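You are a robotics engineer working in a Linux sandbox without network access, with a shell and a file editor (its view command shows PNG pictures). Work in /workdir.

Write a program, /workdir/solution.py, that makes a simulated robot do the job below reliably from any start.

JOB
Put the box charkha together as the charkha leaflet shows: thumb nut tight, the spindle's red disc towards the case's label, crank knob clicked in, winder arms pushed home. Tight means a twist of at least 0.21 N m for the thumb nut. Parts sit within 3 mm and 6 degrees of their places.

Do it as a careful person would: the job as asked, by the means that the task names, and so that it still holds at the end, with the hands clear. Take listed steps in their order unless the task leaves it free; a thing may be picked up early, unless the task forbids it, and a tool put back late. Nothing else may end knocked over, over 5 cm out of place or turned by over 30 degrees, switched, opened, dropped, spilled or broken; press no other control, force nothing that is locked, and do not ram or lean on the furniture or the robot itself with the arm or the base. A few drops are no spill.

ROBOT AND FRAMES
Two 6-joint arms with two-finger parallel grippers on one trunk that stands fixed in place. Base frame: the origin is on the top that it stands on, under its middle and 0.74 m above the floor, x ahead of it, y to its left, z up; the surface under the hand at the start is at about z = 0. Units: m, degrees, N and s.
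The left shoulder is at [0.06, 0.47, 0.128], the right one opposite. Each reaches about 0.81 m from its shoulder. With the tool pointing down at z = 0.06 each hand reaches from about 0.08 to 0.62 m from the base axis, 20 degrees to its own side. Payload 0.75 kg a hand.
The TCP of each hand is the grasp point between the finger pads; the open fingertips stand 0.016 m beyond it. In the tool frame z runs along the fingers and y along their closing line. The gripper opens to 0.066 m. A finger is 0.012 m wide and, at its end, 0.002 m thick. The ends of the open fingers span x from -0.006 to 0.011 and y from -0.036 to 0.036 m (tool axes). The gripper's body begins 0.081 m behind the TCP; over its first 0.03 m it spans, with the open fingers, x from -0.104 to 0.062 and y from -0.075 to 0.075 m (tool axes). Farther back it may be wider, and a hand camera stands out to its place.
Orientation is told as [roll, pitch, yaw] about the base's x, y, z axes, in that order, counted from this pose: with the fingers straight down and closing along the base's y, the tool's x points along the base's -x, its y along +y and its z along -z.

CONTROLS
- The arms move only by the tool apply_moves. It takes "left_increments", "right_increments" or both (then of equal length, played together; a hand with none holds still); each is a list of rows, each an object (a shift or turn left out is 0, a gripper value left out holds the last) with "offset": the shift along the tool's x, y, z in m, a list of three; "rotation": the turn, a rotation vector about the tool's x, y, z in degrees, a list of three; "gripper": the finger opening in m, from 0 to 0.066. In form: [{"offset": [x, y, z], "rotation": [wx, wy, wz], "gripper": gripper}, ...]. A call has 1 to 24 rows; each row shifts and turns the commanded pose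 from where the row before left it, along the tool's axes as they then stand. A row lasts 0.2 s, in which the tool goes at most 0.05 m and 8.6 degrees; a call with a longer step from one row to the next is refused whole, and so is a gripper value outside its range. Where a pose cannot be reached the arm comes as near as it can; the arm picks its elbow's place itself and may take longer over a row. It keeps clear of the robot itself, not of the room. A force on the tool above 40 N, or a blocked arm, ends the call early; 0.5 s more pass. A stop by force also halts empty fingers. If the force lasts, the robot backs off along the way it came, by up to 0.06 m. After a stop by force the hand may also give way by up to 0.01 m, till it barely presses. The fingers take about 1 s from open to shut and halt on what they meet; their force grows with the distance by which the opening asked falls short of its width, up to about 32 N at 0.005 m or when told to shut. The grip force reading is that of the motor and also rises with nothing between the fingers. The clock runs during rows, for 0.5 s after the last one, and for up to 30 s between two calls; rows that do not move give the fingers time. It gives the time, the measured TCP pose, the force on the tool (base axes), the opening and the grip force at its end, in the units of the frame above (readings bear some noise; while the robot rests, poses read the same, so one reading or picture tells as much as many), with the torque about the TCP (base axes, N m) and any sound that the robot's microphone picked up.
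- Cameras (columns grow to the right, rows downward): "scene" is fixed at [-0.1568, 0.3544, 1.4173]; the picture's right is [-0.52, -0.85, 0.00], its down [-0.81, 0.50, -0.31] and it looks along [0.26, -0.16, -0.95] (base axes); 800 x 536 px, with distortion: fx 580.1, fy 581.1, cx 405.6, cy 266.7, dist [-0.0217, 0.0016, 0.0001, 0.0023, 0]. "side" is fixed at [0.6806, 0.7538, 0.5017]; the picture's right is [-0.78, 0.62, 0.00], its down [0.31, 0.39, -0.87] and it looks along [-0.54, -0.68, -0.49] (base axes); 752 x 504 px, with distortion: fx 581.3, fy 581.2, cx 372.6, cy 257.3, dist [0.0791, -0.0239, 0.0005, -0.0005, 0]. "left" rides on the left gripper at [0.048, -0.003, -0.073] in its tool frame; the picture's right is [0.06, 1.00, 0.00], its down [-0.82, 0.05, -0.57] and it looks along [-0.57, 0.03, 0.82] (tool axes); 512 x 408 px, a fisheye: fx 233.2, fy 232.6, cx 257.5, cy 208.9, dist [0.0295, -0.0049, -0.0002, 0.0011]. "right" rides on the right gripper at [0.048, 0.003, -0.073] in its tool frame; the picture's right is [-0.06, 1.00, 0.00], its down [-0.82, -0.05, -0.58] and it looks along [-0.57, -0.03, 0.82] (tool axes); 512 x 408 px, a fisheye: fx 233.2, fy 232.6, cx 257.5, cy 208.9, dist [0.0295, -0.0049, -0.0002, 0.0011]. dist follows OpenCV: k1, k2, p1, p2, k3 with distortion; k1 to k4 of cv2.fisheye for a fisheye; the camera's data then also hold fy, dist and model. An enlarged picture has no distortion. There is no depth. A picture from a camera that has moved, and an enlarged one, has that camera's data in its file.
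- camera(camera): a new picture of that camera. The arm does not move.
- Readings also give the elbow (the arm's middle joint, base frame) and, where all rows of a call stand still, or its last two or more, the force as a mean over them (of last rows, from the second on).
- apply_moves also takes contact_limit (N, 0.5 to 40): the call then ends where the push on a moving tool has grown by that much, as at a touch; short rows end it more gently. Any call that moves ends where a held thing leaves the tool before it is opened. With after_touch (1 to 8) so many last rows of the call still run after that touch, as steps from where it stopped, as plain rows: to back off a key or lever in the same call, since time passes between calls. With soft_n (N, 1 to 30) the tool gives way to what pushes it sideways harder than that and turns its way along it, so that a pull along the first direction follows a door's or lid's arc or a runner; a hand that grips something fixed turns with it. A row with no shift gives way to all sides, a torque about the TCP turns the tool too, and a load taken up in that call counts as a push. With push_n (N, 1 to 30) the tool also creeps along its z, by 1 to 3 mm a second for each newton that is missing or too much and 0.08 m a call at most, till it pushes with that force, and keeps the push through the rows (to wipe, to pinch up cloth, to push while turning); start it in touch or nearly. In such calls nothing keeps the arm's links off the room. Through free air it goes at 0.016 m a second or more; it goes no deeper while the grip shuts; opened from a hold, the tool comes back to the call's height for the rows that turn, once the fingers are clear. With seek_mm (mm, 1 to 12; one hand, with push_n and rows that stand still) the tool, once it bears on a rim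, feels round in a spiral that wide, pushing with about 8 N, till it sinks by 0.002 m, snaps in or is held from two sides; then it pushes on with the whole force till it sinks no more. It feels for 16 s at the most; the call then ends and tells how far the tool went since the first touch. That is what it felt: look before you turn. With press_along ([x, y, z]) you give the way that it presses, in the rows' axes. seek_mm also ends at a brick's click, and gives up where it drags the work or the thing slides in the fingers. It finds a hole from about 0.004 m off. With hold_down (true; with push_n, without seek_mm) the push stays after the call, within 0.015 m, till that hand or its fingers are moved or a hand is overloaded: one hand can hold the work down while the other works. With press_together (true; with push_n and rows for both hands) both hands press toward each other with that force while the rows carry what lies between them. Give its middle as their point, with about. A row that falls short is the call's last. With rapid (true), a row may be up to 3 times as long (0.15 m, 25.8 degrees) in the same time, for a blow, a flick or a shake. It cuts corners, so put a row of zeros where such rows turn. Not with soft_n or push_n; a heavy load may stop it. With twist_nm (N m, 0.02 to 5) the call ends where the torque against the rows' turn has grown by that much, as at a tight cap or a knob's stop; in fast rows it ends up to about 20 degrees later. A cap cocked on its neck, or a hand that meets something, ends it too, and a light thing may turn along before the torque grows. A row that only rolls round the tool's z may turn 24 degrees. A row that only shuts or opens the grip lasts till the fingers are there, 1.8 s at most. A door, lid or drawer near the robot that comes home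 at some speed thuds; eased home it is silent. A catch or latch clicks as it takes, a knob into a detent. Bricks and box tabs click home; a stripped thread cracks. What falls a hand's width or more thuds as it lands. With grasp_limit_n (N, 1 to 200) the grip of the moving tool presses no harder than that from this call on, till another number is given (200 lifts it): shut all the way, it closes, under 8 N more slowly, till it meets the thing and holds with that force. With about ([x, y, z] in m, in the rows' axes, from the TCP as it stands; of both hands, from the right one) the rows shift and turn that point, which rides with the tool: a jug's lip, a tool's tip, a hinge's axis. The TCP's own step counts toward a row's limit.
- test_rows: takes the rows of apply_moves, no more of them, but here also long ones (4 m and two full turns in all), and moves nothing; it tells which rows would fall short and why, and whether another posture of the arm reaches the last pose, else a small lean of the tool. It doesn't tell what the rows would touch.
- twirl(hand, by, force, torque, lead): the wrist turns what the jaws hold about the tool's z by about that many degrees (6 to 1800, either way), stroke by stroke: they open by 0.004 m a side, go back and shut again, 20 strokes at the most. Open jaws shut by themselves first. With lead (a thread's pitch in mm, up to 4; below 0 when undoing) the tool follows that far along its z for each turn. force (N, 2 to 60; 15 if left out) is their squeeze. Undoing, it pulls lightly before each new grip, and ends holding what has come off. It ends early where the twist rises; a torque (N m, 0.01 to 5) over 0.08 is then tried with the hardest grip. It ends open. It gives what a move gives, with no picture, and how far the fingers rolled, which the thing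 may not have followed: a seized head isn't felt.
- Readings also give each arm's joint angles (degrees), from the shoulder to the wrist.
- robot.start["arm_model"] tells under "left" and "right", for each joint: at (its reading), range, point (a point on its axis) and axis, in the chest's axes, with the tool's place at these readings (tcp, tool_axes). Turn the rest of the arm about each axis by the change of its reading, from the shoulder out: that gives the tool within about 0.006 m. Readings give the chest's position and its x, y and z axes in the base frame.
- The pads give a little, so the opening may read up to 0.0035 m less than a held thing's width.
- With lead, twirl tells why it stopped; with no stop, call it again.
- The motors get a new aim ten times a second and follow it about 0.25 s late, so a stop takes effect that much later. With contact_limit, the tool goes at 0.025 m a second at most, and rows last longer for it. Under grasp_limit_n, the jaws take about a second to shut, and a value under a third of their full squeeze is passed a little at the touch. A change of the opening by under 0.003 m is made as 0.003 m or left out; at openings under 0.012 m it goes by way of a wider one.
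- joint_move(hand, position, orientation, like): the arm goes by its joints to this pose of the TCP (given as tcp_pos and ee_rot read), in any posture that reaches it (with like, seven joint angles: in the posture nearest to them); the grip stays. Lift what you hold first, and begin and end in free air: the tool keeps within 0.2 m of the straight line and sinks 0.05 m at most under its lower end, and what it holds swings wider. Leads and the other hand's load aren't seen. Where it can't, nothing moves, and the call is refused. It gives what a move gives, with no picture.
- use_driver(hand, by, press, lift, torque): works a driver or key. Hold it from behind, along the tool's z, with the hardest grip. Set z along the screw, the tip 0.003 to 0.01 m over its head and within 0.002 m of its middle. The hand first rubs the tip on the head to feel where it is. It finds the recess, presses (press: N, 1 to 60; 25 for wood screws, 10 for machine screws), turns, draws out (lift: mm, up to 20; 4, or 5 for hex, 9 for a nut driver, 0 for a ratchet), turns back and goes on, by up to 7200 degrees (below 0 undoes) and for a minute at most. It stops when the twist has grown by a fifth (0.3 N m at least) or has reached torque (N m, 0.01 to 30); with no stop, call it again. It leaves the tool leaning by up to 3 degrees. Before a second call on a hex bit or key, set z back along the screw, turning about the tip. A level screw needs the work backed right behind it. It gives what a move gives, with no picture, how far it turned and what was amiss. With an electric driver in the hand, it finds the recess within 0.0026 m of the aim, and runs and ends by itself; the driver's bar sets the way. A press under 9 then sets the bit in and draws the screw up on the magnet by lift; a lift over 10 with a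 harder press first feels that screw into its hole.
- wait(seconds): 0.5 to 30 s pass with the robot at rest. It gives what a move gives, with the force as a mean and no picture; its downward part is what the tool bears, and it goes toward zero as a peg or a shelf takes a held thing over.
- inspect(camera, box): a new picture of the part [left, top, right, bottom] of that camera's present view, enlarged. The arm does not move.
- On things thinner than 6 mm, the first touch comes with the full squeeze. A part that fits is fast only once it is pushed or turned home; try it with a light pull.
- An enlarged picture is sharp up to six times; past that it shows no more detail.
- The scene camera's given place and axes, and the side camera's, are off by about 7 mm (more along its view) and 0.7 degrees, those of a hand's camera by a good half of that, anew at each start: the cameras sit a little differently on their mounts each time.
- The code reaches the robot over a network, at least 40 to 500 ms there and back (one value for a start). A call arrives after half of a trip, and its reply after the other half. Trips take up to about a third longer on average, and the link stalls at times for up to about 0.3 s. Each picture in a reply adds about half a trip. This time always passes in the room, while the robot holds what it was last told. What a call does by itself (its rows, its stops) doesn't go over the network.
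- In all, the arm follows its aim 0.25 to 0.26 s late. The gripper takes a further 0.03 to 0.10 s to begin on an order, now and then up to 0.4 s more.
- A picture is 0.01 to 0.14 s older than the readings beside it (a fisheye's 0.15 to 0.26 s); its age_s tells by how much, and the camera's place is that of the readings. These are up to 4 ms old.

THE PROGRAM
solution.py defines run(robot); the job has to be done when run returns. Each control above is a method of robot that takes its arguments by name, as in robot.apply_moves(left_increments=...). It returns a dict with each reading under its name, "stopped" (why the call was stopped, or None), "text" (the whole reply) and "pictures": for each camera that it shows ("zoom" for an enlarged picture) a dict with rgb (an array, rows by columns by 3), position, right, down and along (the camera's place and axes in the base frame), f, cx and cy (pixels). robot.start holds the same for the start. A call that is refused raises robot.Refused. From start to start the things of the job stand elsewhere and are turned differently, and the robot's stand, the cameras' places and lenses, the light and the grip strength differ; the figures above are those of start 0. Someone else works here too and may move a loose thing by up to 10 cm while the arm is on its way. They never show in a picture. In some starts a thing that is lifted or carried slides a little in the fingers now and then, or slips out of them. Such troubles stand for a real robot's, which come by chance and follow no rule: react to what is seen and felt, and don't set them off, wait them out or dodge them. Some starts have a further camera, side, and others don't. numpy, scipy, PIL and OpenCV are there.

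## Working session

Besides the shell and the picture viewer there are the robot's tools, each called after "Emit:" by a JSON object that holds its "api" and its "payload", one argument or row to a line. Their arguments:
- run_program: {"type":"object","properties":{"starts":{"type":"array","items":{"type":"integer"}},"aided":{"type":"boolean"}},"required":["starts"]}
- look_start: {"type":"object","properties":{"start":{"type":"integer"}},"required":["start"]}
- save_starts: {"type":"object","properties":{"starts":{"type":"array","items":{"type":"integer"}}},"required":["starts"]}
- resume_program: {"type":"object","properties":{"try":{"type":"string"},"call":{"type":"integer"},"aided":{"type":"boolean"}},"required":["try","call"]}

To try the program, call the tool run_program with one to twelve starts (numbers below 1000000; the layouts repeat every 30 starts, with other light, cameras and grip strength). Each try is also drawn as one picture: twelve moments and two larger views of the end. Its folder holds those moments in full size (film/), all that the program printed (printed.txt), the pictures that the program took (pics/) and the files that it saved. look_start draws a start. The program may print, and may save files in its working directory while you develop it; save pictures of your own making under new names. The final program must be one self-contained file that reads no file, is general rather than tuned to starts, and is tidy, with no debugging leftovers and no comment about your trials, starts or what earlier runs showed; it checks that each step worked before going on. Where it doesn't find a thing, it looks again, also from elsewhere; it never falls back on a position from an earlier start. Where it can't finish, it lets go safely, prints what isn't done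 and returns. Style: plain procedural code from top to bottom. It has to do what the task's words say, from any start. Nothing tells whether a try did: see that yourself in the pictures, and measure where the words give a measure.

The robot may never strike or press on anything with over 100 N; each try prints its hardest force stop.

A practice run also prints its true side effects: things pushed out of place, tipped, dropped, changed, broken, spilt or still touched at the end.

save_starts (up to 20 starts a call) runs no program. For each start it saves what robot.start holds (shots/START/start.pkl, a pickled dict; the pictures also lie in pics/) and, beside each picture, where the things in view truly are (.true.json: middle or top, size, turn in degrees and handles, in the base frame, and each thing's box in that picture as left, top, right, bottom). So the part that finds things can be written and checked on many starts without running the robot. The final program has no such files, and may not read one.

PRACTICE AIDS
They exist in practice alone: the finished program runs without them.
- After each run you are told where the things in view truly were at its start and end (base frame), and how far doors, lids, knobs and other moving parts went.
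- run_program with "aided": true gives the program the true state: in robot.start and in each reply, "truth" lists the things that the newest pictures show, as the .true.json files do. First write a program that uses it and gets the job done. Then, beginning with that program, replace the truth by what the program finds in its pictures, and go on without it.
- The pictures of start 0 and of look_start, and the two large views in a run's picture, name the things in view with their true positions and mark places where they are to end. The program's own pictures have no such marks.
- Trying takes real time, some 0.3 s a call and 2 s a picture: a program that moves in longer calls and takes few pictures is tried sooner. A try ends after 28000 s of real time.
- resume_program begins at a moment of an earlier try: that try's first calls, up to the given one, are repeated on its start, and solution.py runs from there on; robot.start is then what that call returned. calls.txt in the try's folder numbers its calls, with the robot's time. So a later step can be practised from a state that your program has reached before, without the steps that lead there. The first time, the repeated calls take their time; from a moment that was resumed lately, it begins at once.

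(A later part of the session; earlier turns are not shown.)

```bash
cd /workdir; cat src/l_handle.py
```

```text
# ---------------------------------------------------------------- taking and putting down

PINCH = np.array([2, 0, 10]) * MM


def above(M, height, way=UP):
    return shift(*way * height) @ M


def place_of(thing):
    """Where a part is, on the table or in a hand."""
    for arm in arms.values():
        if arm["held"] is thing:
            return tool_pose(arm) @ thing["grip"]
    return thing["pose"]


def close_up(arm, kind, M, margin=16):
    return take_picture(arm, apply(M, skin_of(kind)), margin)


def look_closely(arm, thing):
    """Measure anew where a part lies, and whether it lies end for end. It is forgotten if it is not there."""
    kind, M = thing["kind"], thing["pose"]
    rest(arm)
    view = close_up(arm, kind, M, 22)
    flat = any(M[2, :3] @ stance[2, :3] > 0.999 for stance in stances(kind)) or "seat" in thing
    lean = 2 if not flat else 0.3 if kind in SPINNING else 1
    start, fits = M, []
    for flips in range(1 if kind in SPINNING and abs(M[2, 2]) > 0.9 or "seat" in thing else 3):
        spread = loose(kind, start, np.array([3, 3, 1.5]) * MM, np.array([lean, lean, 3]) * DEG)
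        seen, score, _ = fit(MODELS[kind], start, [view], spread, solids(thing))
        ends = fit(details_of(kind), seen, [view], spread / 10, solids(thing))[1]
        fits.append((score + ends - 0.03 * (flips > 0), score, seen))
        start = end_for_end(kind, seen)
    _, score, seen = max(fits, key=lambda f: f[0])
    note("  look", kind, np.array([f[:2] for f in fits]).ravel(), (seen - M)[:3, 3] / MM, M[:3, :3] @ rotvec(inv(M) @ seen) / DEG)  #DBG
    record("look", kind, M, seen, score, [view], spread)  #DBG
    if score < SURE:
        dismiss(thing)
        raise Trouble("the %s is not where it was" % kind)
    thing["pose"] = seen


def holding(arm, give=6):
    """Whether the fingers stand as far apart as the held part is wide, less what their pads may give."""
    width = arm["held"]["width"]
    return max(0.3 * width, width - give) < arm["width"] < width + 4


def check_hold(arm):
    if not holding(arm):
        raise Trouble("the %s is not held as it should be" % arm["held"]["kind"])


def measure_grip(arm, doubt, views=()):
    """Fit the held part in the pictures, to see how it sits in the fingers; it may have slid or swung there."""
    thing = arm["held"]
    kind, tool, K = thing["kind"], tool_pose(arm), inv(thing["grip"])
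    views = [*views, close_up(arm, kind, place_of(thing), 22)]
    R, shifts, turns = K[:3, :3], np.array([1.5, 0.6, 1.2]) * MM, np.array([0.6, 2.5, 1.2]) * DEG
    spread = np.block([[R * shifts, np.cross(apply(K, PINCH), R.T).T * turns], [0 * R, R * turns]])
    # Seen from above, a winder arm hardly shows a slight swing, so it is taken to have none at first.
    steady = (1, 1, 1, 1, 0.15 if kind == "winder arm" else 1, 1)
    seen, score, _ = fit(MODELS[kind], place_of(thing), views, doubt * spread * steady, solids())
    sag = tool[2, :3] * (-1, 0, -1)
    for swings in ((0, -9, 9), (-18, 18, -28, 28, -40, 40)):
        if score > thing.get("grip score", 0.75) - 0.07 and (doubt < 1 or len(swings) > 3):
            break
        for swing, slid in ((swing, slid) for swing in swings for slid in (0, 5 * MM)):
            start = tool @ shift(*sag * slid) @ about(PINCH, rot_y(swing * DEG)) @ thing["grip"]
            M, better, _ = fit(MODELS[kind], start, views, 1.5 * spread, solids())
            if better > score + 0.04:
                seen, score, _ = fit(MODELS[kind], M, views, 0.7 * spread, solids())
    moved = inv(tool) @ seen @ K
    note("  grip", kind, score, (apply(moved, PINCH) - PINCH) / MM, rotvec(moved) / DEG, "w", arm["width"])  #DBG
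    record("grip", kind, place_of(thing), seen, score, views, spread)  #DBG
    if score > SURE - 0.05:
        thing["grip"], thing["grip score"] = inv(tool) @ seen, score
    return score > SURE - 0.05


def rise(arm):
    M = tool_pose(arm)
    q = raised(arm, M, M[2, 3] + 35 * MM)
    if q is not None:
        follow(arm, spaced(arm, arm["q"], q, 6 * MM))
        renew_command(arm)


def let_go(arm):
    """Open the fingers and draw the hand straight up."""
    thing = arm["held"]
    thing["pose"] = place_of(thing)
    arm["held"] = None
    set_fingers(arm, opening_for(thing["width"]))
    rise(arm)


def come_down(arm, thing, M):
    """Bring the tool to the pose M on a part, measuring the part on the way. Returns what the tool misses it by."""
    planned = thing["pose"]
    travel(arm, above(M, 40 * MM))
    look_closely(arm, thing)
    if norm(rotvec(inv(planned) @ thing["pose"])) > 20 * DEG:
        raise Trouble("the %s is turned" % thing["kind"])
    M = thing["pose"] @ inv(planned) @ M
    settle(arm, above(M, 18 * MM), -UP, 1.2 * MM)
    move(arm, M, 4 * MM, above(M, 18 * MM))
    return (inv(M) @ tool_pose(arm))[:3, 3]


def grasp(arm, thing, hold, M):
    thing["failed"].append((arm["name"], hold["grip"]))
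    if thing["kind"] != "large wheel":
        thing["pose"] = M @ hold["grip"]
    arm["opening"] = opening_for(hold["width"])
    off = come_down(arm, thing, M)
    note("  at grasp", off / MM)  #DBG
    if norm(off) > 5 * MM:
        raise Trouble("the fingers do not get down to the %s" % thing["kind"])
    set_fingers(arm, 0)
    thing.update(grip=shift(0, off[1], 0) @ inv(tool_pose(arm)) @ thing["pose"], width=hold["width"])
    thing.pop("grip score", None)
    arm["held"] = thing
    if not holding(arm):
        let_go(arm)
        raise Trouble("the fingers miss the %s" % thing["kind"])


def lift(arm):
    """Draw the held part off the table, or off the seat that it has begun to go on."""
    thing = arm["held"]
    s = on_base(thing["seat"]) if "seat" in thing else spot(thing["pose"])
    out_by = (place_of(thing) - s["pose"])[:3, 3] @ s["out"]
    move(arm, above(tool_pose(arm), max(0, s["stroke"] + 20 * MM - out_by), s["out"]), 8 * MM)
    thing.pop("seat", None)
    rest(arm)


def reach_with_load(arm, spots, least=-1 * MM):
    """The tool's pose, and the spot, for putting down what the hand holds."""
    thing = arm["held"]
    _, M, s = best_reach(arm, thing, site(thing, spots, least))
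    if M is None:
        raise Trouble("the %s sits badly in the fingers" % thing["kind"])
    return M, s


def set_down(arm, M, where):
    """Put the held part down at a spot, for which the tool's pose is M."""
    thing = arm["held"]
    travel(arm, above(M, 22 * MM))
    rest(arm)
    if arm["width"] < EMPTY:
        raise Trouble("the %s has slipped out" % thing["kind"])
    measure_grip(arm, 1)
    if norm(rotvec(inv(M) @ where["pose"] @ inv(thing["grip"]))) < 12 * DEG:
        M = where["pose"] @ inv(thing["grip"])
    model = MODELS[thing["kind"]]
    M = above(M, lowest(model, where["pose"]) - min(lowest(model, M @ thing["grip"]), lowest(gripper(OPEN), M)))
    settle(arm, above(M, 10 * MM), -UP, 2 * MM)
    move(arm, above(M, -3 * MM), 3 * MM, above(M, 10 * MM))
    note("  set down", (tool_pose(arm) - M)[:3, 3] / MM)  #DBG
    let_go(arm)
    thing["pose"] = shift(*(thing["pose"] - where["pose"])[:2, 3], 0) @ where["pose"]
    look_closely(arm, thing)


def put_aside(arm):
    """Set the held part down in a free place: in its usual stance if that can be done, else as it hangs."""
    thing = arm["held"]
    kind, places, now = thing["kind"], stopovers(thing, arm, arm), place_of(thing)
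    hanging = shift(*-now[:2, 3], -lowest(MODELS[kind], now)) @ now
    for stance in [*sorted(stances(kind), key=lambda stance: -like_usual(kind, stance)), hanging]:
        least = -20 * MM if stance is hanging else -3 * MM
        _, M, where = best_reach(arm, thing, site(thing, rests(kind, places, stance), least))
        if M is not None:
            return set_down(arm, M, where)
    raise Trouble("there is no place to put the %s down" % kind)


def clear_hands():
    """After a mishap, see to it that both hands are empty."""
    for arm in arms.values():
        thing = arm["held"]
        if thing:
            rest(arm)
            if arm["width"] < EMPTY:
                thing["pose"], arm["held"] = place_of(thing), None
                forget(thing)
            else:
                if "seat" in thing:
                    lift(arm)
                if doubted():
                    find_case_again()
                put_aside(arm)


def take(thing, seats, direct=True):
    """Pick a part up. Returns the arm if it can fit the part held so; else sets it down to be taken anew."""
    arm, hold, M, stopover = plan_carry(thing, seats, direct)
    grasp(arm, thing, hold, M)
    lift(arm)
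    check_hold(arm)
    measure_grip(arm, 1)
    if stopover is None:
        return arm
    set_down(arm, *reach_with_load(arm, [stopover], -3 * MM))
    thing["failed"].pop()


def fetch(kind, seats):
    """Get a part of this kind into a hand that can fit it."""
    thing = min((t for t in of_kind(kind) if not t["fitted"]),
                key=lambda t: ("seat" not in t, t["tries"], -round(t["pose"][2, 3], 2)))
    thing["tries"] += 1
    for _ in range(5):
        arm = take(thing, seats)
        if arm:
            thing["tries"] = 0
            return arm
    raise Trouble("the %s does not get into the right hand" % kind)
```

```bash
cd /workdir; cat src/m_fitting.py
```

```text
# ---------------------------------------------------------------- measuring a seat

def mouth_of(s):
    return apply(s["pose"], s["tip"]) + s["out"] * s["stroke"]


def in_sight(scene, eye, points):
    to = np.reshape(points, (-1, 3)) - eye
    return cast(scene, eye, unit(to))[0] > norm(to, axis=1) - 4 * MM


def find_hole(wheel, view):
    """Turn the large wheel's pose to the dark spot of its crank hole. Returns whether that is to be seen."""
    angles = np.arange(0, 360, 0.4) * DEG
    middles = np.c_[np.cos(angles), np.sin(angles), 0 * angles] * CRANK_X + UP * DISC_TOP
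    points = apply(wheel["pose"], (middles[:, None] + np.vstack([circle(r, 0, n=12) for r in (2.1, 4.2)])) * MM)
    u = pixels(view, apply(inv(view["pose"]), points))
    bright = read_at(cv2.GaussianBlur(toned(view)[..., 0], (0, 0), 1), u)
    seen = in_sight([*solids(), *view["hiders"]], view["pose"][:3, 3], points[:, 12::3]).reshape(-1, 4).all(1)
    contrast = (np.percentile(bright[:, 12:], 20, axis=1) - bright[:, :12].mean(1)) * (seen & in_picture(view, u).all(1))
    k = contrast.argmax()
    note("  hole", float(contrast[k]), angles[k] / DEG, seen.mean())  #DBG
    if contrast[k] < 0.7:
        return False
    near = np.arange(k - 8, k + 9)
    angle = np.average(near, weights=np.maximum(contrast[near % len(angles)] - 0.5 * contrast[k], 0)) * angles[1]
    M = wheel["pose"] @ pose(rot_z(angle))
    finer, score, _ = fit(CRANK_HOLE, M, [view], [0.4 * MM, 0.4 * MM, 0.01 * MM, 1e-4, 1e-4, 1.2 * DEG])
    note("  hole fit", score, untwist(inv(M) @ finer) / np.array([MM] * 3 + [DEG] * 3))  #DBG
    relocate(wheel, finer if score > 0.6 else M)
    return True


def measure_case(views, doubt):
    """Fit the case in the pictures. Returns whether they show it clearly."""
    case = the("case")
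    M = case["pose"]
    for k in (doubt, doubt / 3) if doubt > 1 else (doubt,):
        spread = about_camera(views[0], M, 1.5 * MM * k, 0.3 * DEG * k)
        M, score, _ = fit(MODELS["case"], M, views, spread, solids(case))
    note("  case", score, (apply(M @ inv(case["pose"]), views[0]["tool"][:3, 3]) - views[0]["tool"][:3, 3]) / MM, rotvec(M @ inv(case["pose"])) / DEG)  #DBG
    record("case", "case", case["pose"], M, score, views, spread)  #DBG
    if score > SURE:
        relocate(case, M)
    return score > SURE


def lose_sight(thing):
    the("case")["doubted"] = True
    raise Trouble("the %s is not seen clearly" % thing["kind"])


def fit_part(thing, start, views, shifts, turns):
    """Fit a part of the assembly in the pictures. Returns the score and the pose."""
    spread = loose(thing["kind"], start, np.multiply(shifts, MM), np.multiply(turns, DEG))
    M, score, _ = fit(MODELS[thing["kind"]], start, views, spread, solids(thing))
    note("  part", thing["kind"], score, (M - start)[:3, 3] / MM, rotvec(M @ inv(start)) / DEG)  #DBG
    record("part", thing["kind"], start, M, score, views, spread)  #DBG
    return score, M


def measure_base(arm, s, wide, doubt):
    """Where the thing that takes the part is, as this hand sees it just now."""
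    base, mouth = s["base"], mouth_of(s)
    in_view = arm["held"] and in_sight(wide["hiders"], wide["pose"][:3, 3], mouth - 3 * MM * UP)[0]
    if base["kind"] == "case":
        if not measure_case([wide, take_picture(arm, mouth[None])] if in_view else [wide], doubt):
            lose_sight(base)
        return
    shifts = np.array([0.7, 0.7, 0.5]) * (1 if measure_case([wide], doubt) else max(1, doubt))
    views = [wide, close_up(arm, base["kind"], base["pose"])]
    score, M = fit_part(base, base["pose"], views, shifts, (0.4, 0.4, 2 * doubt))
    for turn in (-12, 12, -25, 25, -38, 38) if base["kind"] == "winder hub" and score < SURE + 0.1 else ():
        other = fit_part(base, base["pose"] @ pose(rot_z(turn * DEG)), views, shifts, (0.4, 0.4, 5))
        score, M = other if other[0] > score + 0.05 else (score, M)
    if score < SURE - 0.1:
        lose_sight(base)
    relocate(base, M)
    if base["kind"] == "large wheel" and in_view:
        find_hole(base, take_picture(arm, mouth[None]))


def measure_both(arm, s, doubt):
    """Measure the held part and its seat in the same picture. Returns the tool's pose at the seat, and the seat."""
    thing = arm["held"]
    rest(arm)
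    check_hold(arm)
    wide = take_picture(arm)
    if not measure_grip(arm, min(doubt, 1.5), [wide]):
        raise Trouble("the %s is not seen clearly in the fingers" % thing["kind"])
    wide["hiders"][1] = MODELS[thing["kind"]], place_of(thing)
    measure_base(arm, s, wide, doubt)
    s = on_base(s)
    return s["pose"] @ inv(thing["grip"]), s


def spin_to(s, M):
    """A wheel or hub turns freely: take its turn from the part that sits in it at M."""
    base = s["base"]
    if base["kind"] in ("large wheel", "winder hub"):
        turn = heading(apply(inv(base["pose"]), M[:3, 3])) - heading(s["local"][:3, 3])
        relocate(base, base["pose"] @ pose(rot_z(turn)))


def measure_seated(arm, thing):
    """Look at a part on its seat from where the hand is. Returns how well it fits, and its twist off the seat."""
    rest(arm)
    wide, kind = take_picture(arm), thing["kind"]
    measure_base(arm, on_base(thing["seat"]), wide, 2)
    s = on_base(thing["seat"])
    views = [wide, close_up(arm, kind, s["pose"], 24)]
    shifts = (1.3 if kind == "crank knob" else 0.7) + 1.5 * np.abs(s["out"])
    score, M = fit_part(thing, s["pose"], views, shifts, (0.7, 0.7, 3 if kind == "winder hub" else 0.7))
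    for short in np.arange(4 * MM, s["stroke"] + 4 * MM, 5 * MM) if score < SURE + 0.15 else ():
        other = fit_part(thing, above(s["pose"], short, s["out"]), views, shifts + 0.5, (2, 2, 3))
        score, M = other if other[0] > score + 0.05 else (score, M)
    if score > SURE:
        spin_to(s, M)
        thing["pose"] = M
    off = untwist(inv(on_base(s)["pose"]) @ M)
    note("SEATED", kind, score, off[:3] / MM, off[3:] / DEG)  #DBG
    return score, off


def sits(thing, off):
    """Whether a part that lies by this twist off its seat is home."""
    way = thing["seat"]["local"][:3, :3].T @ thing["seat"]["way"]
    turned = off[3:5 if thing["kind"] in SPINNING else 6]
    return off[:3] @ way < 2.3 * MM and norm(off[:3]) < 4 * MM and norm(turned) < 4.5 * DEG


def check_seated(arm, thing):
    """Make sure that a part sits where it should, looking from other sides before giving it up."""
    kind, seen = thing["kind"], 0
    thing["fitted"] = False
    for look, lean in enumerate((None, (0.5, 0), (0, -0.5), (0, 0.5))):
        if look == 1 and not seen:
            find_case_again()
        middle = apply(on_base(thing["seat"])["pose"], middle_of(kind))
        for view in look_down(middle, 0.17, way=unit(np.r_[lean, -1])) if lean else ():
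            arm = arms[view["arm"]]
        try:
            score, off = measure_seated(arm, thing)
        except Trouble:
            continue
        if score > SURE and sits(thing, off):
            thing["fitted"] = clicked() or thing["tries"] >= 2 if kind == "crank knob" else thing["fast"]
            return
        seen += score > SURE
        if seen == 2:
            break
    if not seen:
        forget(thing)
    raise Trouble("the %s does not sit where it should" % kind)


# ---------------------------------------------------------------- fitting a part to its seat

KNOB_LEAD = -0.9  # mm: the knob's pin is aimed a little to the camera's side of its hole


def peek(arm, hover, s):
    """A pose beside hover from which the camera sees past the fingers and the held part to the seat's mouth."""
    thing, points = arm["held"], obstacles()
    marks = mouth_of(s) + np.vstack([circle(6, 0, n=6), circle(4, -6, n=3)]) * MM
    for distance in np.array([0, 15, 30, 45, 60, 80, 100]) * MM:
        for a in np.arange(12 if distance else 1) * 30 * DEG:
            way = np.array([np.cos(a), np.sin(a), 0])
            T = above(hover, distance, way)
            eye, hiders = T @ arm["mount"], [(seen_fingers(round(arm["width"])), T), (MODELS[thing["kind"]], T @ thing["grip"])]
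            if in_picture(arm["lens"], pixels(arm["lens"], apply(inv(eye), marks)), 30).all() and in_sight(
                    hiders, eye[:3, 3], marks).all() and in_range(aim(arm, T), 0.5) and all(
                    arm_gap(arm, aim(arm, above(hover, d, way)), arm["width"], points, thing) > 10 * MM
                    for d in np.linspace(0, distance, 5)):
                return T
    return hover


def line_up(arm, seats):
    """Bring the held part before its seat, in line with it. Returns the tool's pose at the seat, and the seat."""
    thing = arm["held"]
    for _ in range(4):
        planned, s = reach_with_load(arm, [on_base(s) for s in seats])
        s["local"] = inv(s["base"]["pose"]) @ s["pose"]
        hover = above(above(planned, s["stroke"] + 15 * MM, s["out"]), 18 * MM)
        travel(arm, peek(arm, hover, s))
        M = planned
        for doubt in (3, 0.5, 0.5, 0.5):
            before, (M, s) = M, measure_both(arm, s, doubt)
            change = (M - before)[:3, 3]
            note("  change", change / MM, rotvec(inv(before) @ M) / DEG)  #DBG
            if thing["kind"] == "thumb nut" and (-thing["grip"][2, 2] < np.cos(4 * DEG) or norm(thing["grip"][:2, 3]) > 2.5 * MM):
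                raise Trouble("the thumb nut sits askew in the fingers")
            if norm(rotvec(inv(planned) @ M)) > 6 * DEG or norm((M - planned)[:3, 3]) > 12 * MM:
                break
            if doubt < 1 and norm(change - s["out"] * (change @ s["out"])) < 0.8 * MM:
                return M, s
            if doubt > 1:
                move(arm, M @ inv(planned) @ hover)
                move(arm, above(M, s["stroke"] + 15 * MM, s["out"]))
            settle(arm, above(M, s["stroke"] + 5 * MM, s["out"]), -s["out"], 0.8 * MM)
    raise Trouble("the %s does not come into line with its seat" % thing["kind"])


def short_of(arm, M, s):
    return (tool_pose(arm) - M)[:3, 3] @ s["out"]


def slip_on(arm, seats):
    """Run the held part a little way onto a seat, aiming round about if it misses. Returns as line_up does."""
    thing = arm["held"]
    for ahead, aside in ((0, 0), (0, 0), (1.6, 0), (-1.6, 0), (0, 1.5), (0, -1.5), (3.2, 0), (-3.2, 0)):
        M, s = line_up(arm, seats)
        ahead += KNOB_LEAD * (thing["kind"] == "crank knob")
        aim_off = (ahead * np.cross(M[:3, 1], s["out"]) + aside * M[:3, 1]) * MM
        thing.update(seat=s, fast=thing["kind"] != "thumb nut")
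        approach(arm, above(shift(*aim_off) @ M, s["stroke"] + 5 * MM, s["out"]), -s["out"], beyond=12 * MM)
        note("  slip on", (s["stroke"] - short_of(arm, M, s)) / MM, (tool_pose(arm) - M)[:3, 3] / MM, arm["force"])  #DBG
        if s["stroke"] - short_of(arm, M, s) > 3.5 * MM:
            return pose(M[:3, :3], tool_pose(arm)[:3, 3] - s["out"] * short_of(arm, M, s)), s
        lift(arm)
    raise Trouble("the %s does not go on" % thing["kind"])


def slide_home(arm, M, s, extra=3 * MM):
    """Lead the part along its seat in stages, with a light push at the end, unless it sticks before."""
    goal = short_of(arm, M, s)
    while goal > -extra and short_of(arm, M, s) < goal + 5 * MM:
        goal = goal - 20 * MM if goal > 24 * MM else -extra
        move(arm, above(M, goal, s["out"]), 4 * MM, above(M, short_of(arm, M, s), s["out"]))
    note("  home", short_of(arm, M, s) / MM, (tool_pose(arm) - M)[:3, 3] / MM, arm["force"])  #DBG


def grip_anew(arm, back):
    set_fingers(arm, 36, slack=False)
    roll(arm, -back)
    set_fingers(arm, 0, slack=False)
    check_hold(arm)


def hover_at(arm, M):
    """Set the command so that the tool stays at M as the joints' friction lets go, whatever the wrist's roll."""
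    q = np.r_[aim(arm, M)[:5], arm["command"][5]]
    play(arm, [q + droop(q)] * 2)


def twist_on(arm, enough, steps):
    """Turn the nut on in small steps till the twist is enough or it works out of the pads. Returns the twist."""
    twists, reached = [0.0], 0.0
    while len(twists) <= (steps if reached > 0.08 else 7) and reached < enough and holding(arm, 2.4):
        roll(arm, 4 * DEG)
        twists.append(arm["torque"][2] - np.median(arm["idle twists"]))
        reached = max(reached, np.mean(twists[-2:]))
    note("  twists", np.array(twists), np.median(arm["idle twists"]), arm["width"])  #DBG
    return reached


def run_down(arm, M, s):
    """Run the nut down its thread with long strokes of the wrist, till it is snug."""
    nut, M, start = arm["held"], above(M, 2 * MM), tool_pose(arm)
    hover_at(arm, M)
    for _ in range(16):
        if roll(arm, 160 * DEG - arm["command"][5], 14 * DEG, twist_nm=0.15):
            check_hold(arm)
            hover_at(arm, M)
            if arm["q"][5] > 130 * DEG:
                grip_anew(arm, 150 * DEG)
            nut["snug"] = twist_on(arm, 0.11, 7) > 0.1
            if nut["snug"]:
                break
        else:
            arm["idle twists"].append(arm["torque"][2])
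            relocate(s["base"], shift(*(tool_pose(arm) - start)[:2, 3], 0) @ s["base"]["pose"])
            start = tool_pose(arm)
            grip_anew(arm, 320 * DEG)
        note("    stroke", (tool_pose(arm) - M)[:3, 3] / MM, arm["idle twists"][-1], arm["width"])  #DBG


def tighten(arm, M, s):
    """Give the snug nut its last twist; if that falls short several times, the best is taken as it is."""
    nut = arm["held"]
    twist = twist_on(arm, NUT_AIM, 16)
    nut.update(snug=twist > 0.08, twists=[*nut.get("twists", []), twist])
    nut["fast"] = twist > NUT_ENOUGH or nut["snug"] and len(nut["twists"]) >= 4


def turned_by(base):
    """How far a wheel or hub is turned from where the leaflet shows it."""
    angle = heading((inv(seats_for(base["kind"])[0]["pose"]) @ base["pose"])[:, 0])
    return wrap(angle, np.pi / 2 if base["kind"] == "winder hub" else 2 * np.pi)


def swing_true(arm, s):
    """Turn a wheel or hub back by the part in the hand."""
    base = s["base"]
    for _ in range(12):
        spin_to(s, place_of(arm["held"]))
        error = turned_by(base)
        note("  swing", error / DEG)  #DBG
        goal = about(base["pose"][:3, 3], rot_z(-np.clip(error, -12 * DEG, 12 * DEG))) @ tool_pose(arm)
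        if abs(error) < 2 * DEG or not in_range(aim(arm, goal), 0.5):
            return
        move(arm, goal, 3 * MM)


def clicked():
    return any("snap" in sound or "click" in sound for sound in sounds)


def press_till_click(arm, forces):
    for force in forces:
        if not clicked():
            play(arm, [arm["command"]] * 15, push_n=force, press_along=(-tool_pose(arm)[2, :3]).tolist())
            note("  pushed", force, arm["force"], tool_pose(arm)[:3, 3] / MM, sounds)  #DBG


def click_home(arm, M, s):
    slide_home(arm, M, s)
    press_till_click(arm, (11, 15, 18))
    if clicked():
        swing_true(arm, s)


def push_home(arm, M, s):
    """Push a winder arm into its socket, further each time, till the picture shows it home."""
    for extra in (5, 8, 12):
        slide_home(arm, M, s, extra * MM)
        M, s = measure_both(arm, s, 0.7)
        note("  left", short_of(arm, M, s) / MM)  #DBG
        if short_of(arm, M, s) < 1.2 * MM:
            break
    swing_true(arm, s)


def reach_in_place(thing, options):
    """The arm, hold and tool pose for working on a part that has begun to go on its seat."""
    place = site(thing, [spot(thing["pose"])], 0)
    _, arm, hold = cheapest([(hold["cost"], arm, hold) for hold in options for arm in arms.values()], place)
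    if arm is None:
        raise Trouble("no hand gets at the %s" % thing["kind"])
    return arm, hold, best_reach(arm, hold, place)[1]


def take_nut_anew(nut):
    """Take the nut on its stud: on the wrist's axis to run it down, once it is snug where the pads are widest."""
    deeper = shift(2.8 * MM, 0, -0.7 * MM) if nut.get("snug") else np.eye(4)
    arm, hold, M = reach_in_place(nut, [dict(hold, grip=deeper @ hold["grip"]) for hold in holds("thumb nut") if hold["fits"]])
    grasp(arm, nut, hold, M)
    s = on_base(nut["seat"])
    return arm, above(tool_pose(arm), (s["pose"] - nut["pose"])[2, 3]), s


def finish_knob(knob):
    """Press the knob home from above with the shut fingers."""
    tips = pose(DOWN, np.array([3, 0, 41 + 16]) * MM)
    arm, _, M = reach_in_place(knob, [{"grip": inv(tips), "width": 0, "cost": 0}])
    arm["opening"] = 0
    come_down(arm, knob, M)
    press_till_click(arm, (16, 22, 28))
    rise(arm)
    return arm
```

```bash
cd /workdir; cat src/n_steps.py; cat dev/x_full.py; cat dev/res.sh; cat dev/lg.sh
```

```text
# ---------------------------------------------------------------- the steps of the leaflet

NUT_AIM, NUT_ENOUGH, NUT_TIGHT = 0.31, 0.255, 0.21
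STRAIGHT = np.eye(3)


def seats_for(kind):
    """Where the leaflet has the parts of a kind."""
    case = the("case")
    if kind == "spindle holder":
        return [seat(case, STRAIGHT, (STUD_X - HOLDER_HOLE, 0, FLOOR), STUD_TOP - FLOOR, tip=(HOLDER_HOLE, 0, 0))]
    if kind == "thumb nut":
        return [seat(case, STRAIGHT, (STUD_X, 0, FLOOR + 12), STUD_TOP - FLOOR - 12)]
    if kind == "spindle":
        return [seat(the("spindle holder"), rot_x(np.pi / 2), (NOTCH_X, 0, 35.3), 17)]
    if kind == "brass bush":
        return [seat(case, STRAIGHT, (x, 0, FLOOR), top - FLOOR) for x, top in ((TALL_X, TALL_TOP), (SHORT_X, SHORT_TOP))]
    if kind == "small wheel":
        return [seat(case, STRAIGHT, (TALL_X, 0, FLOOR + 12), TALL_TOP - FLOOR - 12)]
    if kind == "large wheel":
        return [seat(case, rot_z(-50 * DEG), (SHORT_X, 0, FLOOR + 12), SHORT_TOP - FLOOR - 12, keep_turn=3)]
    if kind == "crank knob":
        return [seat(the("large wheel"), STRAIGHT, (CRANK_X, 0, DISC_TOP - 10), 10)]
    if kind == "winder hub":
        return [seat(case, STRAIGHT, (TALL_X, 0, FLOOR + 52), TALL_TOP - FLOOR - 52)]
    return sockets(the("winder hub"))


def sockets(hub):
    return [seat(hub, R, R @ (51.7, 0, SOCKET_Z - 6), 17.3, R[:, 0], (-44, 0, 6))
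            for R in (rot_z(k * np.pi / 2) for k in range(4))]


def free_seats(kind):
    taken = [t["seat"]["local"][:3, 3] for t in of_kind(kind) if t["fitted"]]
    return [s for s in seats_for(kind) if all(norm(s["local"][:3, 3] - p) > 0.02 for p in taken)]


def look_for_hole():
    wheel = the("large wheel")
    middle, seen = wheel["pose"][:3, 3], False
    for arm, distance in ((arm, distance) for arm in nearest_arms(middle) for distance in (0.2, 0.26)):
        if look_at(arm, middle, distance):
            rest(arm)
            view = close_up(arm, "large wheel", wheel["pose"])
            score, M = fit_part(wheel, wheel["pose"], [view], (3, 3, 1), (0.3, 0.3, 0.1))
            if score > SURE:
                seen = True
                relocate(wheel, M)
                if find_hole(wheel, view):
                    return
            elif not wheel["fitted"]:
                break
    if not seen and not wheel["fitted"]:
        forget(wheel)
    if not seen or wheel["fitted"]:
        raise Trouble("the large wheel and its hole are not to be seen")


def make_room():
    """Move those winder arms to a free place that would be hard to get at under the finished winder."""
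    hub = {"kind": "winder hub", "pose": seats_for("winder hub")[0]["pose"]}
    winder = [apply(hub["pose"], skin_of("winder hub")), *[apply(s["pose"], skin_of("winder arm")) for s in sockets(hub)]]
    for thing in of_kind("winder arm"):
        if "seat" not in thing and not thing["failed"]:
            now = site(thing, [spot(thing["pose"])])
            later = dict(now, points=np.vstack([now["points"], *winder]), known={})
            if cheapest(every_hold(thing), later)[0] > min(cheapest(every_hold(thing), now)[0] + 0.7, 5):
                take(thing, sockets(hub), direct=False)


def begun(kind):
    """The nut or the knob, if it stands straight on its seat but is not fast yet."""
    for thing in of_kind(kind):
        if "seat" in thing and (kind == "thumb nut" or kind == "crank knob" and thing["tries"] < 2):
            off = inv(on_base(thing["seat"])["pose"]) @ thing["pose"]
            if norm(off[:2, 3]) < 4 * MM and off[2, 3] < 9 * MM and tilt_of(off) < 6 * DEG:
                thing["tries"] += 1
                return thing


def fit_one(kind):
    """Fit one part of this kind, or go on with one that is begun, and see that it sits."""
    thing = begun(kind)
    if thing and kind == "crank knob":
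        return check_seated(finish_knob(thing), thing)
    if thing:
        arm, M, s = take_nut_anew(thing)
    else:
        if kind == "large wheel" or kind == "crank knob" and "seat" not in the(kind):
            look_for_hole()
        if kind == "winder hub":
            make_room()
        arm = fetch(kind, free_seats(kind))
        mark("fetched " + kind)  #DBG
        thing = arm["held"]
        thing["snug"] = False
        if kind == "crank knob":
            sounds.clear()
        M, s = slip_on(arm, free_seats(kind))
    drive_home = {"thumb nut": tighten if thing["snug"] else run_down, "crank knob": click_home, "winder arm": push_home}
    try:
        drive_home.get(kind, slide_home)(arm, M, s)
    except Trouble as trouble:
        report(trouble)
    let_go(arm)
    check_seated(arm, thing)
    mark("fitted " + kind)  #DBG


def report(trouble):
    print("Mishap:", trouble)
    note("TROUBLE", trouble); mark("trouble")  #DBG


def complete(kind):
    """Fit all parts of a kind, setting things right and trying again after a mishap."""
    for _ in range(8 + 2 * KIT[kind]):
        if not free_seats(kind):
            return
        try:
            clear_hands()
            if doubted():
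                find_case_again()
            if kind in missing_kinds():
                hunt(kind)
            fit_one(kind)
        except Trouble as trouble:
            report(trouble)
    if free_seats(kind):
        raise Trouble("the %s cannot be fitted" % kind)


def turn_back(thing):
    """Take a fitted part once more if the wheel or hub that it sits in has drifted round."""
    if abs(turned_by(thing["seat"]["base"])) > 3.5 * DEG:
        arm, hold, M = reach_in_place(thing, holds(thing["kind"]))
        grasp(arm, thing, hold, M)
        try:
            swing_true(arm, thing["seat"])
        finally:
            let_go(arm)
        check_seated(arm, thing)


def all_still_sit():
    """Look once more at the parts that later steps could have shifted."""
    for kind in ("spindle", "crank knob", "winder arm"):
        middle = apply(the(kind)["seat"]["base"]["pose"], (0, 0, 30 * MM))
        for thing in of_kind(kind):
            try:
                for view in look_down(middle, 0.2):
                    check_seated(arms[view["arm"]], thing)
                if kind != "spindle":
                    turn_back(thing)
            except Trouble as trouble:
                report(trouble)
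    return not any(free_seats(kind) for kind in ORDER)


def leave():
    """Put down what is held and take both hands out of the way."""
    for step in (clear_hands, clear_hands, *[lambda arm=arm: park(arm) for arm in arms.values() if not arm["parked"]]):
        try:
            step()
        except Trouble as trouble:
            report(trouble)


ORDER = ["spindle holder", "thumb nut", "spindle", "brass bush", "small wheel", "large wheel", "crank knob",
         "winder hub", "winder arm"]


def run(robot):
    set_up_arms(robot)
    try:
        survey()
        mark("surveyed")  #DBG
        for _ in range(3):
            for kind in ORDER:
                complete(kind)
            if all_still_sit():
                break
    except Trouble as trouble:
        report(trouble)
    leave()
    left = [kind for kind in ORDER if sum(t["fitted"] for t in of_kind(kind)) < KIT[kind]]
    left += ["thumb nut tight" for nut in of_kind("thumb nut") if max(nut.get("twists", [0])) < NUT_TIGHT]
    left += ["crank knob clicked in"] * (not clicked())
    print("Not done: " + ", ".join(left) if left else "The charkha is put together.")
_run = run
_report = report
class _Cap(Exception): pass
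def report(trouble):
    _report(trouble)
    _LOG["mishaps"] = _LOG.get("mishaps", 0) + 1
    t = _LOG["last"].get("time_s", 0)
    if _LOG["mishaps"] >= 7 or (t > 1500 and _LOG["mishaps"] >= 3): raise _Cap()
def run(robot):
    import traceback
    try: _run(Counting(robot))
    except _Cap: note("CAPPED"); print("capped")
    except Exception: note("CRASH", traceback.format_exc()); raise
    note("END", "cpu %.0f" % _tm.process_time())
#!/bin/bash
# res.sh RUN CALL : build a dev program that resumes from a checkpoint
cd /workdir
cat dev/x_full.py > dev/x_tmp.py
cat >> dev/x_tmp.py <<EOT
def set_up_arms(robot):
    _LOG["calls"] = $2
    restore(robot, "/workdir/runs/$1/ck_$2.pkl")
    $3
def survey(): pass
EOT
./build.sh x_tmp
#!/bin/bash
# lg.sh RUN from-pattern count [exclude]
awk -v p="$2" '$0 ~ p {f=1} f' /workdir/runs/$1/log.txt | grep -vE "${4:-settle|MARK}" | head -${3:-40} | sed 's/np.float64//g; s/ [0-9]*s c/ c/; s/  */ /g' | cut -c1-150
```

```bash
cd /workdir; cat src/e_arm.py; cat src/f_clear.py
```

```text
# ---------------------------------------------------------------- the arms

DOWN = np.diag([-1.0, 1.0, -1.0])
UPPER_ARM, FOREARM, HAND = np.array([0.05955, 0, 0.3]), 0.3, 0.1997
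LOWEST = np.radians([-76, -100, 19, -165, 10, -173])
HIGHEST = np.radians([76, 69, 172, 165, 124, 173])
LEEWAY = np.radians([2, 2, 11, 5, 3, 6])
OPEN, EMPTY = 66, 1.5

arms = {}
sounds = []


class Trouble(Exception):
    """An attempt at a step did not work out."""


def links(arm, q):
    """The elbow, the wrist and the tool's pose for the joint angles q."""
    R = rot_z(q[0]) @ rot_y(q[1])
    elbow = arm["shoulder"] + R @ UPPER_ARM
    R = R @ rot_y(q[2])
    wrist = elbow + R[:, 2] * FOREARM
    R = R @ rot_z(q[3]) @ rot_y(q[4]) @ rot_z(q[5])
    return elbow, wrist, pose(R, wrist + R[:, 2] * HAND)


def joint_angles(arm, M):
    w = M[:3, 3] - M[:3, 2] * HAND - arm["shoulder"]
    d, upper, crank = norm(w), norm(UPPER_ARM), np.arctan2(UPPER_ARM[0], UPPER_ARM[2])
    bend = np.arccos(max(-1, min(1, (d * d - upper ** 2 - FOREARM ** 2) / (2 * upper * FOREARM))))
    lean = np.arctan2(np.hypot(w[0], w[1]), w[2]) - np.arctan2(FOREARM * np.sin(bend), upper + FOREARM * np.cos(bend))
    W = (rot_z(heading(w)) @ rot_y(lean + bend)).T @ M[:3, :3]
    return np.array([heading(w), lean - crank, bend + crank, np.arctan2(W[1, 2], W[0, 2]),
                     np.arccos(max(-1, min(1, W[2, 2]))), np.arctan2(W[2, 1], -W[2, 0])])


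def tool_pose(arm, q=None):
    """Where the tool truly is when the joints read q, by the arm's calibration."""
    return shift(*arm["errors"][6:]) @ links(arm, (arm["q"] if q is None else q) + arm["errors"][:6])[2]


def aim(arm, M):
    """The joint readings at which the tool truly is at M."""
    return joint_angles(arm, shift(*-arm["errors"][6:]) @ M) - arm["errors"][:6]


def in_range(q, spare=0.0):
    return bool((q > LOWEST + spare * LEEWAY).all() and (q < HIGHEST - spare * LEEWAY).all())


def droop(q):
    """How far each joint's command lies from the middle of the band in which its friction holds it."""
    return np.radians([0, -0.6 - np.sin(q[1] + 0.2), -0.48 * np.sin(q[1] + q[2]), 0, 0, 0])


def friction(q):
    """How far each joint trails its command while it turns."""
    return np.radians([0.33, 0.55 + 0.3 * abs(np.sin(q[1] + 0.2)), 0.42, 0.14, 0.18, 0.28])


def take_readings(reply):
    for name, arm in arms.items():
        R = Rotation.from_euler("xyz", reply[name + "_ee_rot"], degrees=True).as_matrix()
        arm["q"] = joint_angles(arm, pose(R @ DOWN, reply[name + "_tcp_pos"]))
        arm["width"] = reply[name + "_grip_width"] / MM
        arm["force"], arm["torque"] = np.array(reply[name + "_contact_force"]), np.array(reply[name + "_ft_torque"])
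    sounds.extend(line for line in reply.get("text", "").split("\n") if line.startswith("heard"))
    return reply


def set_up_arms(robot):
    arms.clear()
    for name in ("left", "right"):
        shoulder = np.add(robot.start["arm_model"][name]["point"][1], robot.start["chest position"])
        arms[name] = {"name": name, "robot": robot, "shoulder": shoulder, "errors": np.zeros(9), "trim": np.zeros(6),
                      "opening": OPEN, "held": None, "parked": False, "sightings": [], "idle twists": [0.07]}
    take_readings(robot.start)
    for name, arm in arms.items():
        arm["lens"] = dict(robot.start["pictures"][name])
        arm["mount"], arm["rays"] = inv(tool_pose(arm)) @ camera_pose(arm["lens"]), pixel_rays(arm["lens"])
        lose_command(arm)


def lose_command(arm):
    """After a stop of either hand the commanded pose is the measured one, but only roughly so."""
    arm["command"], arm["exact"] = arm["q"], False


def renew_command(arm):
    """In free air, set the commanded pose anew if it is known only roughly."""
    if arm["exact"]:
        return
    q = np.clip(arm["q"] + droop(arm["q"]), LOWEST, HIGHEST)
    M = links(arm, q)[2]
    try:
        take_readings(arm["robot"].joint_move(
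            hand=arm["name"], position=M[:3, 3].tolist(),
            orientation=Rotation.from_matrix(M[:3, :3] @ DOWN).as_euler("xyz", degrees=True).tolist()))
        arm["command"], arm["exact"] = q, True
    except arm["robot"].Refused:
        pass


def play(arm, commands, **options):
    """Take the commanded joint angles through these values, a row each or more. Returns the last reply."""
    rows, last = [], arm["command"]
    for command in commands:
        count = 1
        while True:
            poses = [links(arm, q)[2] for q in np.linspace(last, command, count + 1)]
            steps = [untwist(inv(A) @ B) for A, B in zip(poses, poses[1:])]
            if all(norm(s[:3]) < 0.045 and norm(s[3:]) < 8.4 * DEG for s in steps):
                break
            count += 1 + count // 8
        rows += [{"offset": s[:3].tolist(), "rotation": np.degrees(s[3:]).tolist()} for s in steps]
        last = command
    if arm["opening"] != arm.get("told"):
        rows[len(rows) > 1]["gripper"] = arm["opening"] * MM
        arm["told"] = arm["opening"]
    for k in range(0, len(rows), 24):
        reply = take_readings(arm["robot"].apply_moves(**{arm["name"] + "_increments": rows[k:k + 24]}, **options))
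        if reply["stopped"] or "out of reach" in reply["text"]:
            lose_command(arm)
            note("cut short", arm["name"], reply["stopped"], [t for t in reply["text"].split("\n") if "reach" in t])  #DBG
            reply["stopped"] = reply["stopped"] or "out of reach"
            return reply
    arm["command"] = last
    if "push_n" in options:
        lose_command(arm)
    return reply


def follow(arm, path, **options):
    """Lead the joints along a path of readings, allowing for their droop and friction."""
    commands = []
    for before, q in zip([arm["q"], *path], path):
        step = q - before
        way = np.clip(step / (0.06 * np.abs(step).max() + 1e-9), -1, 1)
        commands.append(q + droop(q) + arm["trim"] + way * friction(q))
    return play(arm, commands + commands[-1:], **options)


def slide(arm, goal, step=0.02, start=None, **options):
    """Move the tool in a straight line."""
    start = tool_pose(arm) if start is None else start
    way, turn = goal[:3, 3] - start[:3, 3], rotvec(inv(start) @ goal)
    count = int(max(norm(way) / step, norm(turn) / (8 * DEG))) + 1
    path = [aim(arm, pose(start[:3, :3] @ rot(turn * s), start[:3, 3] + way * s))
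            for s in np.arange(1, count + 1) / count]
    if not all(in_range(q) for q in path):
        raise Trouble("a straight move is out of reach")
    return follow(arm, path, **options)


def move(arm, goal, step=0.02, start=None):
    """The same, where nothing should be in the way."""
    stopped = slide(arm, goal, step, start)["stopped"]
    if stopped:
        raise Trouble("the %s hand was stopped (%s)" % (arm["name"], stopped))


def approach(arm, goal, way, beyond=0.0):
    """Draw back, then run up to the goal along way, and so far past it, with every joint turning one way."""
    q = aim(arm, goal)
    run_up = aim(arm, shift(*-way * 10 * MM) @ goal) - q
    run_up = np.where(np.abs(run_up) < 0.5 * DEG, np.where(run_up < 0, -0.5, 0.5) * DEG, run_up)
    path = [q + run_up * s for s in (1, 1, 0.7, 0.4, 0.15, 0)]
    path += [aim(arm, shift(*way * d) @ goal) for d in np.linspace(0, beyond, 1 + int(beyond / (2 * MM)))[1:]]
    if not all(in_range(q) for q in path):
        raise Trouble("the place is out of reach")
    stopped = follow(arm, path)["stopped"]
    if stopped:
        raise Trouble("the %s hand was stopped (%s)" % (arm["name"], stopped))


def settle(arm, goal, way, tolerance):
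    """Approach the goal again and again, trimming the command, until the joints' friction leaves the tool in line."""
    q = aim(arm, goal)
    for attempt in range(4):
        approach(arm, goal, way)
        off = tool_pose(arm)[:3, 3] - goal[:3, 3]
        aside, turned = norm(off - way * (off @ way)), norm(rotvec(inv(goal) @ tool_pose(arm)))
        note("    settle", off / MM, turned / DEG, (arm["q"] - q) / DEG)  #DBG
        gain = 0.8 if norm(off) > 2.5 * MM else 1 / (attempt + 2)
        arm["trim"] = np.clip(arm["trim"] + gain * (q - arm["q"]), -2 * DEG, 2 * DEG)
        if max(aside, 0.07 * turned, abs(off @ way) / 2) < tolerance * (1.5 if attempt > 1 else 1):
            return


def roll(arm, angle, pace=22 * DEG, **options):
    """Turn the wrist alone. Returns why it was stopped, or None."""
    count = int(abs(angle) / pace) + 1
    rows = [{"rotation": [0, 0, float(angle / count / DEG)]}] * count
    reply = take_readings(arm["robot"].apply_moves(**{arm["name"] + "_increments": rows}, **options))
    arm["command"] = arm["command"] + angle * np.eye(6)[5]
    if reply["stopped"]:
        lose_command(arm)
    return reply["stopped"]


def rest(arm, seconds=0.5):
    return take_readings(arm["robot"].wait(seconds=seconds))


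def set_fingers(arm, width, slack=True):
    """Open or shut the fingers; with the arm slack, it does not spring when they let go."""
    arm["opening"] = width
    return play(arm, [arm["q"] + droop(arm["q"]) if slack and arm["exact"] else arm["command"]] * 2)


# ---------------------------------------------------------------- keeping clear of things

things = []
last_seen = {}
false_alarms = []


def add_thing(kind, M, **more):
    things.append({"kind": kind, "pose": M, "fitted": False, "tries": 0, "failed": [], **more})
    return things[-1]


def of_kind(kind):
    return [t for t in things if t["kind"] == kind]


def the(kind):
    return of_kind(kind)[0]


def forget(thing):
    last_seen[thing["kind"]] = apply(thing["pose"], middle_of(thing["kind"]))
    things[:] = [t for t in things if t is not thing]


def dismiss(thing):
    """Forget a thing that was not as it seemed; a find at the same place must be surer from now on."""
    forget(thing)
    false_alarms.append(last_seen[thing["kind"]])


def relocate(thing, M):
    """Set a thing's pose, and take along all that sits on it."""
    change = M @ inv(thing["pose"])
    for other in things:
        if "seat" in other and other["seat"]["base"] is thing:
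            relocate(other, change @ other["pose"])
    thing["pose"] = M


def doubted():
    """Whether the case may have been moved."""
    return any(case.get("doubted") for case in of_kind("case"))


def in_hand(thing):
    return any(arm["held"] is thing for arm in arms.values())


def obstacles(*but):
    """Surface points of all that stands on the table."""
    return np.vstack([apply(t["pose"], t["points"] if "points" in t else skin_of(t["kind"])) for t in things
                      if not in_hand(t) and not any(t is b for b in but)]).astype(np.float32)


def gap_to(model, M, points, most=0.03):
    """How far a model at M keeps from the points, up to most."""
    points = points[(np.abs(points - M[:3, 3]) < 0.27).all(1)]
    local, gap = (points - M[:3, 3]) @ M[:3, :3], most
    for c in model["cells"]:
        near = local[(np.abs(local - c["middle"]) < c["radius"] + most).all(1)]
        if len(near):
            gap = min(gap, (near @ c["planes"][:, :3].T - c["planes"][:, 3]).max(1).min())
    return gap


def lowest(model, M):
    return min((c["corners"] @ M[2, :3]).min() for c in model["cells"]) + M[2, 3]


def arm_gap(arm, q, opening, points, load=None):
    """How far the hand, with its load, and the forearm keep from the points, the table and the upper arm."""
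    elbow, wrist, _ = links(arm, q)
    M = tool_pose(arm, q)
    hand = gripper(round(opening))
    gap = min(gap_to(hand, M, points), lowest(hand, M) + 6 * MM,
              gap_to(hand, M, np.linspace(arm["shoulder"], elbow, 12), 0.07) - 0.04)
    high = points[points[:, 2] > min(elbow[2], wrist[2]) - 0.08]
    if len(high):
        along = np.clip((high - elbow) @ (wrist - elbow) / FOREARM ** 2, 0, 1)
        gap = min(gap, norm(high - elbow - along[:, None] * (wrist - elbow), axis=1).min() - 0.045)
    if load:
        model, M = MODELS[load["kind"]], M @ load["grip"]
        gap = min(gap, gap_to(model, M, points), lowest(model, M))
    return gap


def raised(arm, M, height):
    """Joint angles with the tool at that height over M, drawn towards the shoulder if it cannot reach."""
    inward = unit((arm["shoulder"] - M[:3, 3]) * (1, 1, 0))
    rise = max(0, height - M[2, 3])
    for pull in np.linspace(0, 1.2 * rise, 9):
        q = aim(arm, shift(*(inward * pull + UP * rise)) @ M)
        if in_range(q, 0.3):
            return q


def spaced(arm, a, b, gap):
    """Joint angles on the way from a to b, with the hand moving about so far from one to the next."""
    A, B = tool_pose(arm, a), tool_pose(arm, b)
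    way = norm(A[:3, 3] - B[:3, 3]) + 0.12 * np.abs(b - a)[3:].max()
    return list(np.linspace(a, b, int(way / gap) + 2)[1:])


def route(arm, goal):
    """The lowest way to the goal, up, across and down, that keeps well clear of everything."""
    points, here, end = obstacles(), tool_pose(arm), aim(arm, goal)

    def gap(q):
        return arm_gap(arm, q, max(arm["width"], arm["opening"]), points, arm["held"])

    least = min(gap(arm["q"]), gap(end), 4 * MM) - 2 * MM
    for height in (0, 0.07, 0.1, 0.13, 0.16, 0.2, 0.25, 0.31)[5 * doubted():]:
        first, last = raised(arm, here, height), raised(arm, goal, height)
        if first is None or last is None:
            continue
        up, down = spaced(arm, arm["q"], first, 0.02), spaced(arm, last, end, 0.02)
        if all(gap(q) > 14 * MM for q in [first, *spaced(arm, first, last, 0.015)]) and all(
                gap(q) > least for q in up + down):
            return [*up, first, last, last, *down] if height else [end]


def travel(arm, goal):
    """Take the tool to the goal through free air."""
    for other in arms.values():
        if other is not arm and not other["parked"]:
            park(other)
    if arm["parked"]:
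        lose_command(arm)
        renew_command(arm)
    arm["parked"] = False
    go(arm, goal)


def go(arm, goal):
    path = route(arm, goal) if in_range(aim(arm, goal)) else None
    if path is None:
        raise Trouble("there is no clear way for the %s hand" % arm["name"])
    arm["trim"] = np.zeros(6)
    stopped = follow(arm, path)["stopped"]
    if stopped:
        raise Trouble("the %s hand was stopped on its way (%s)" % (arm["name"], stopped))
    renew_command(arm)


def park(arm):
    side = np.sign(arm["shoulder"][1])
    go(arm, pose(rot_z(-0.3 * side) @ DOWN, (0.3, 0.45 * side, 0.27)))
    arm["parked"] = True
```

```bash
cd /workdir; ls runs | tail -20; grep -n "fetched winder arm" runs/031_start74/log.txt; dev/lg.sh 031_start74 "fetched winder arm" 200 "settle|  case|  part|  grip|change|plan|look|at grasp"
```

```text
028_start70
028_start82
028_start83
028_start89
028_start90
028_start93
029_start93
030_start64
031_start71
031_start72
031_start73
031_start74
031_start75
031_start76
031_start77
031_start78
031_start79
031_start80
031_start81
031_start84
254:[p132 1504s c439] MARK fetched winder arm cpu 100
283:[p146 1601s c474] MARK fetched winder arm cpu 106
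312:[p160 1688s c510] MARK fetched winder arm cpu 112
344:[p174 1837s c639] MARK fetched winder arm cpu 118
[p132 c439] MARK fetched winder arm cpu 100
[p138 c454] slip on 6.97 [-0.61 10.33 -0.08] [-1.5 2.9 -1.1]
[p138 c455] home -0.85 [ 1.04 -0.86 -0.12] [-2.1 5.8 0.3]
[p141 c459] left 0.25
[p141 c459] swing -1.27
[p144 c465] SEATED winder arm 0.71 [ 0.8 -0. -0.32] [-0.09 0.4 -0.16]
[p144 c465] MARK fitted winder arm cpu 102
[p146 c474] MARK fetched winder arm cpu 106
[p152 c490] slip on 6.65 [-10.65 -0.07 -0.59] [-2.5 2.4 0.6]
[p152 c491] home -1.34 [ 1.33 -0.25 0.41] [-3.8 4. 1. ]
[p155 c495] left -0.29
[p155 c495] swing -0.37
[p158 c501] SEATED winder arm 0.76 [ 0.29 0. -0.37] [ 0.08 1.08 -0.21]
[p158 c501] MARK fitted winder arm cpu 108
[p160 c510] MARK fetched winder arm cpu 112
[p166 c525] slip on 6.48 [10.82 -0.54 0.65] [ 3.3 -3.3 1.3]
[p166 c526] home 0.95 [0.96 2.34 1.67] [ 6.2 -3.9 -0.2]
[p169 c530] left 0.76
[p169 c530] swing 1.49
[p172 c536] SEATED winder arm 0.84 [ 2.2 0. -1.13] [ 0.04 3.08 -1.19]
[p172 c536] MARK fitted winder arm cpu 114
[p174 c639] MARK fetched winder arm cpu 118
[p180 c653] slip on 6.94 [ 1.07 -10.32 0.56] [ 2.5 -5.7 0.1]
[p180 c654] home -2.37 [-0.76 2.35 1.86] [ 3.9 -7.1 0.5]
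[p183 c658] left -0.11
[p183 c658] swing 2.25
[p183 c659] swing 0.13
[p186 c665] SEATED winder arm 0.77 [-2.32 0. -0.24] [-0.06 0.17 0.01]
[p186 c665] MARK fitted winder arm cpu 120
[p190 c671] SEATED spindle 0.79 [-0.93 -0.11 -0.22] [ 0.14 0.33 -0.01]
[p194 c679] SEATED crank knob 0.80 [-0. 0.36 -1.06] [ 0.37 -0.06 -0.83]
[p198 c687] SEATED winder arm 0.74 [-0.71 -0. -0.18] [-0.16 0.2 0.25]
[p202 c693] SEATED winder arm 0.83 [-1.08 -0. -0.03] [-0.6 0.12 -0.13]
[p206 c699] SEATED winder arm 0.80 [ 1.34 -0. 0.07] [ 0.54 0.11 -1.07]
[p210 c705] SEATED winder arm 0.73 [-0.99 0. -0.09] [ 0.11 0.11 -0.12]
[p210 c706] END cpu 123
```

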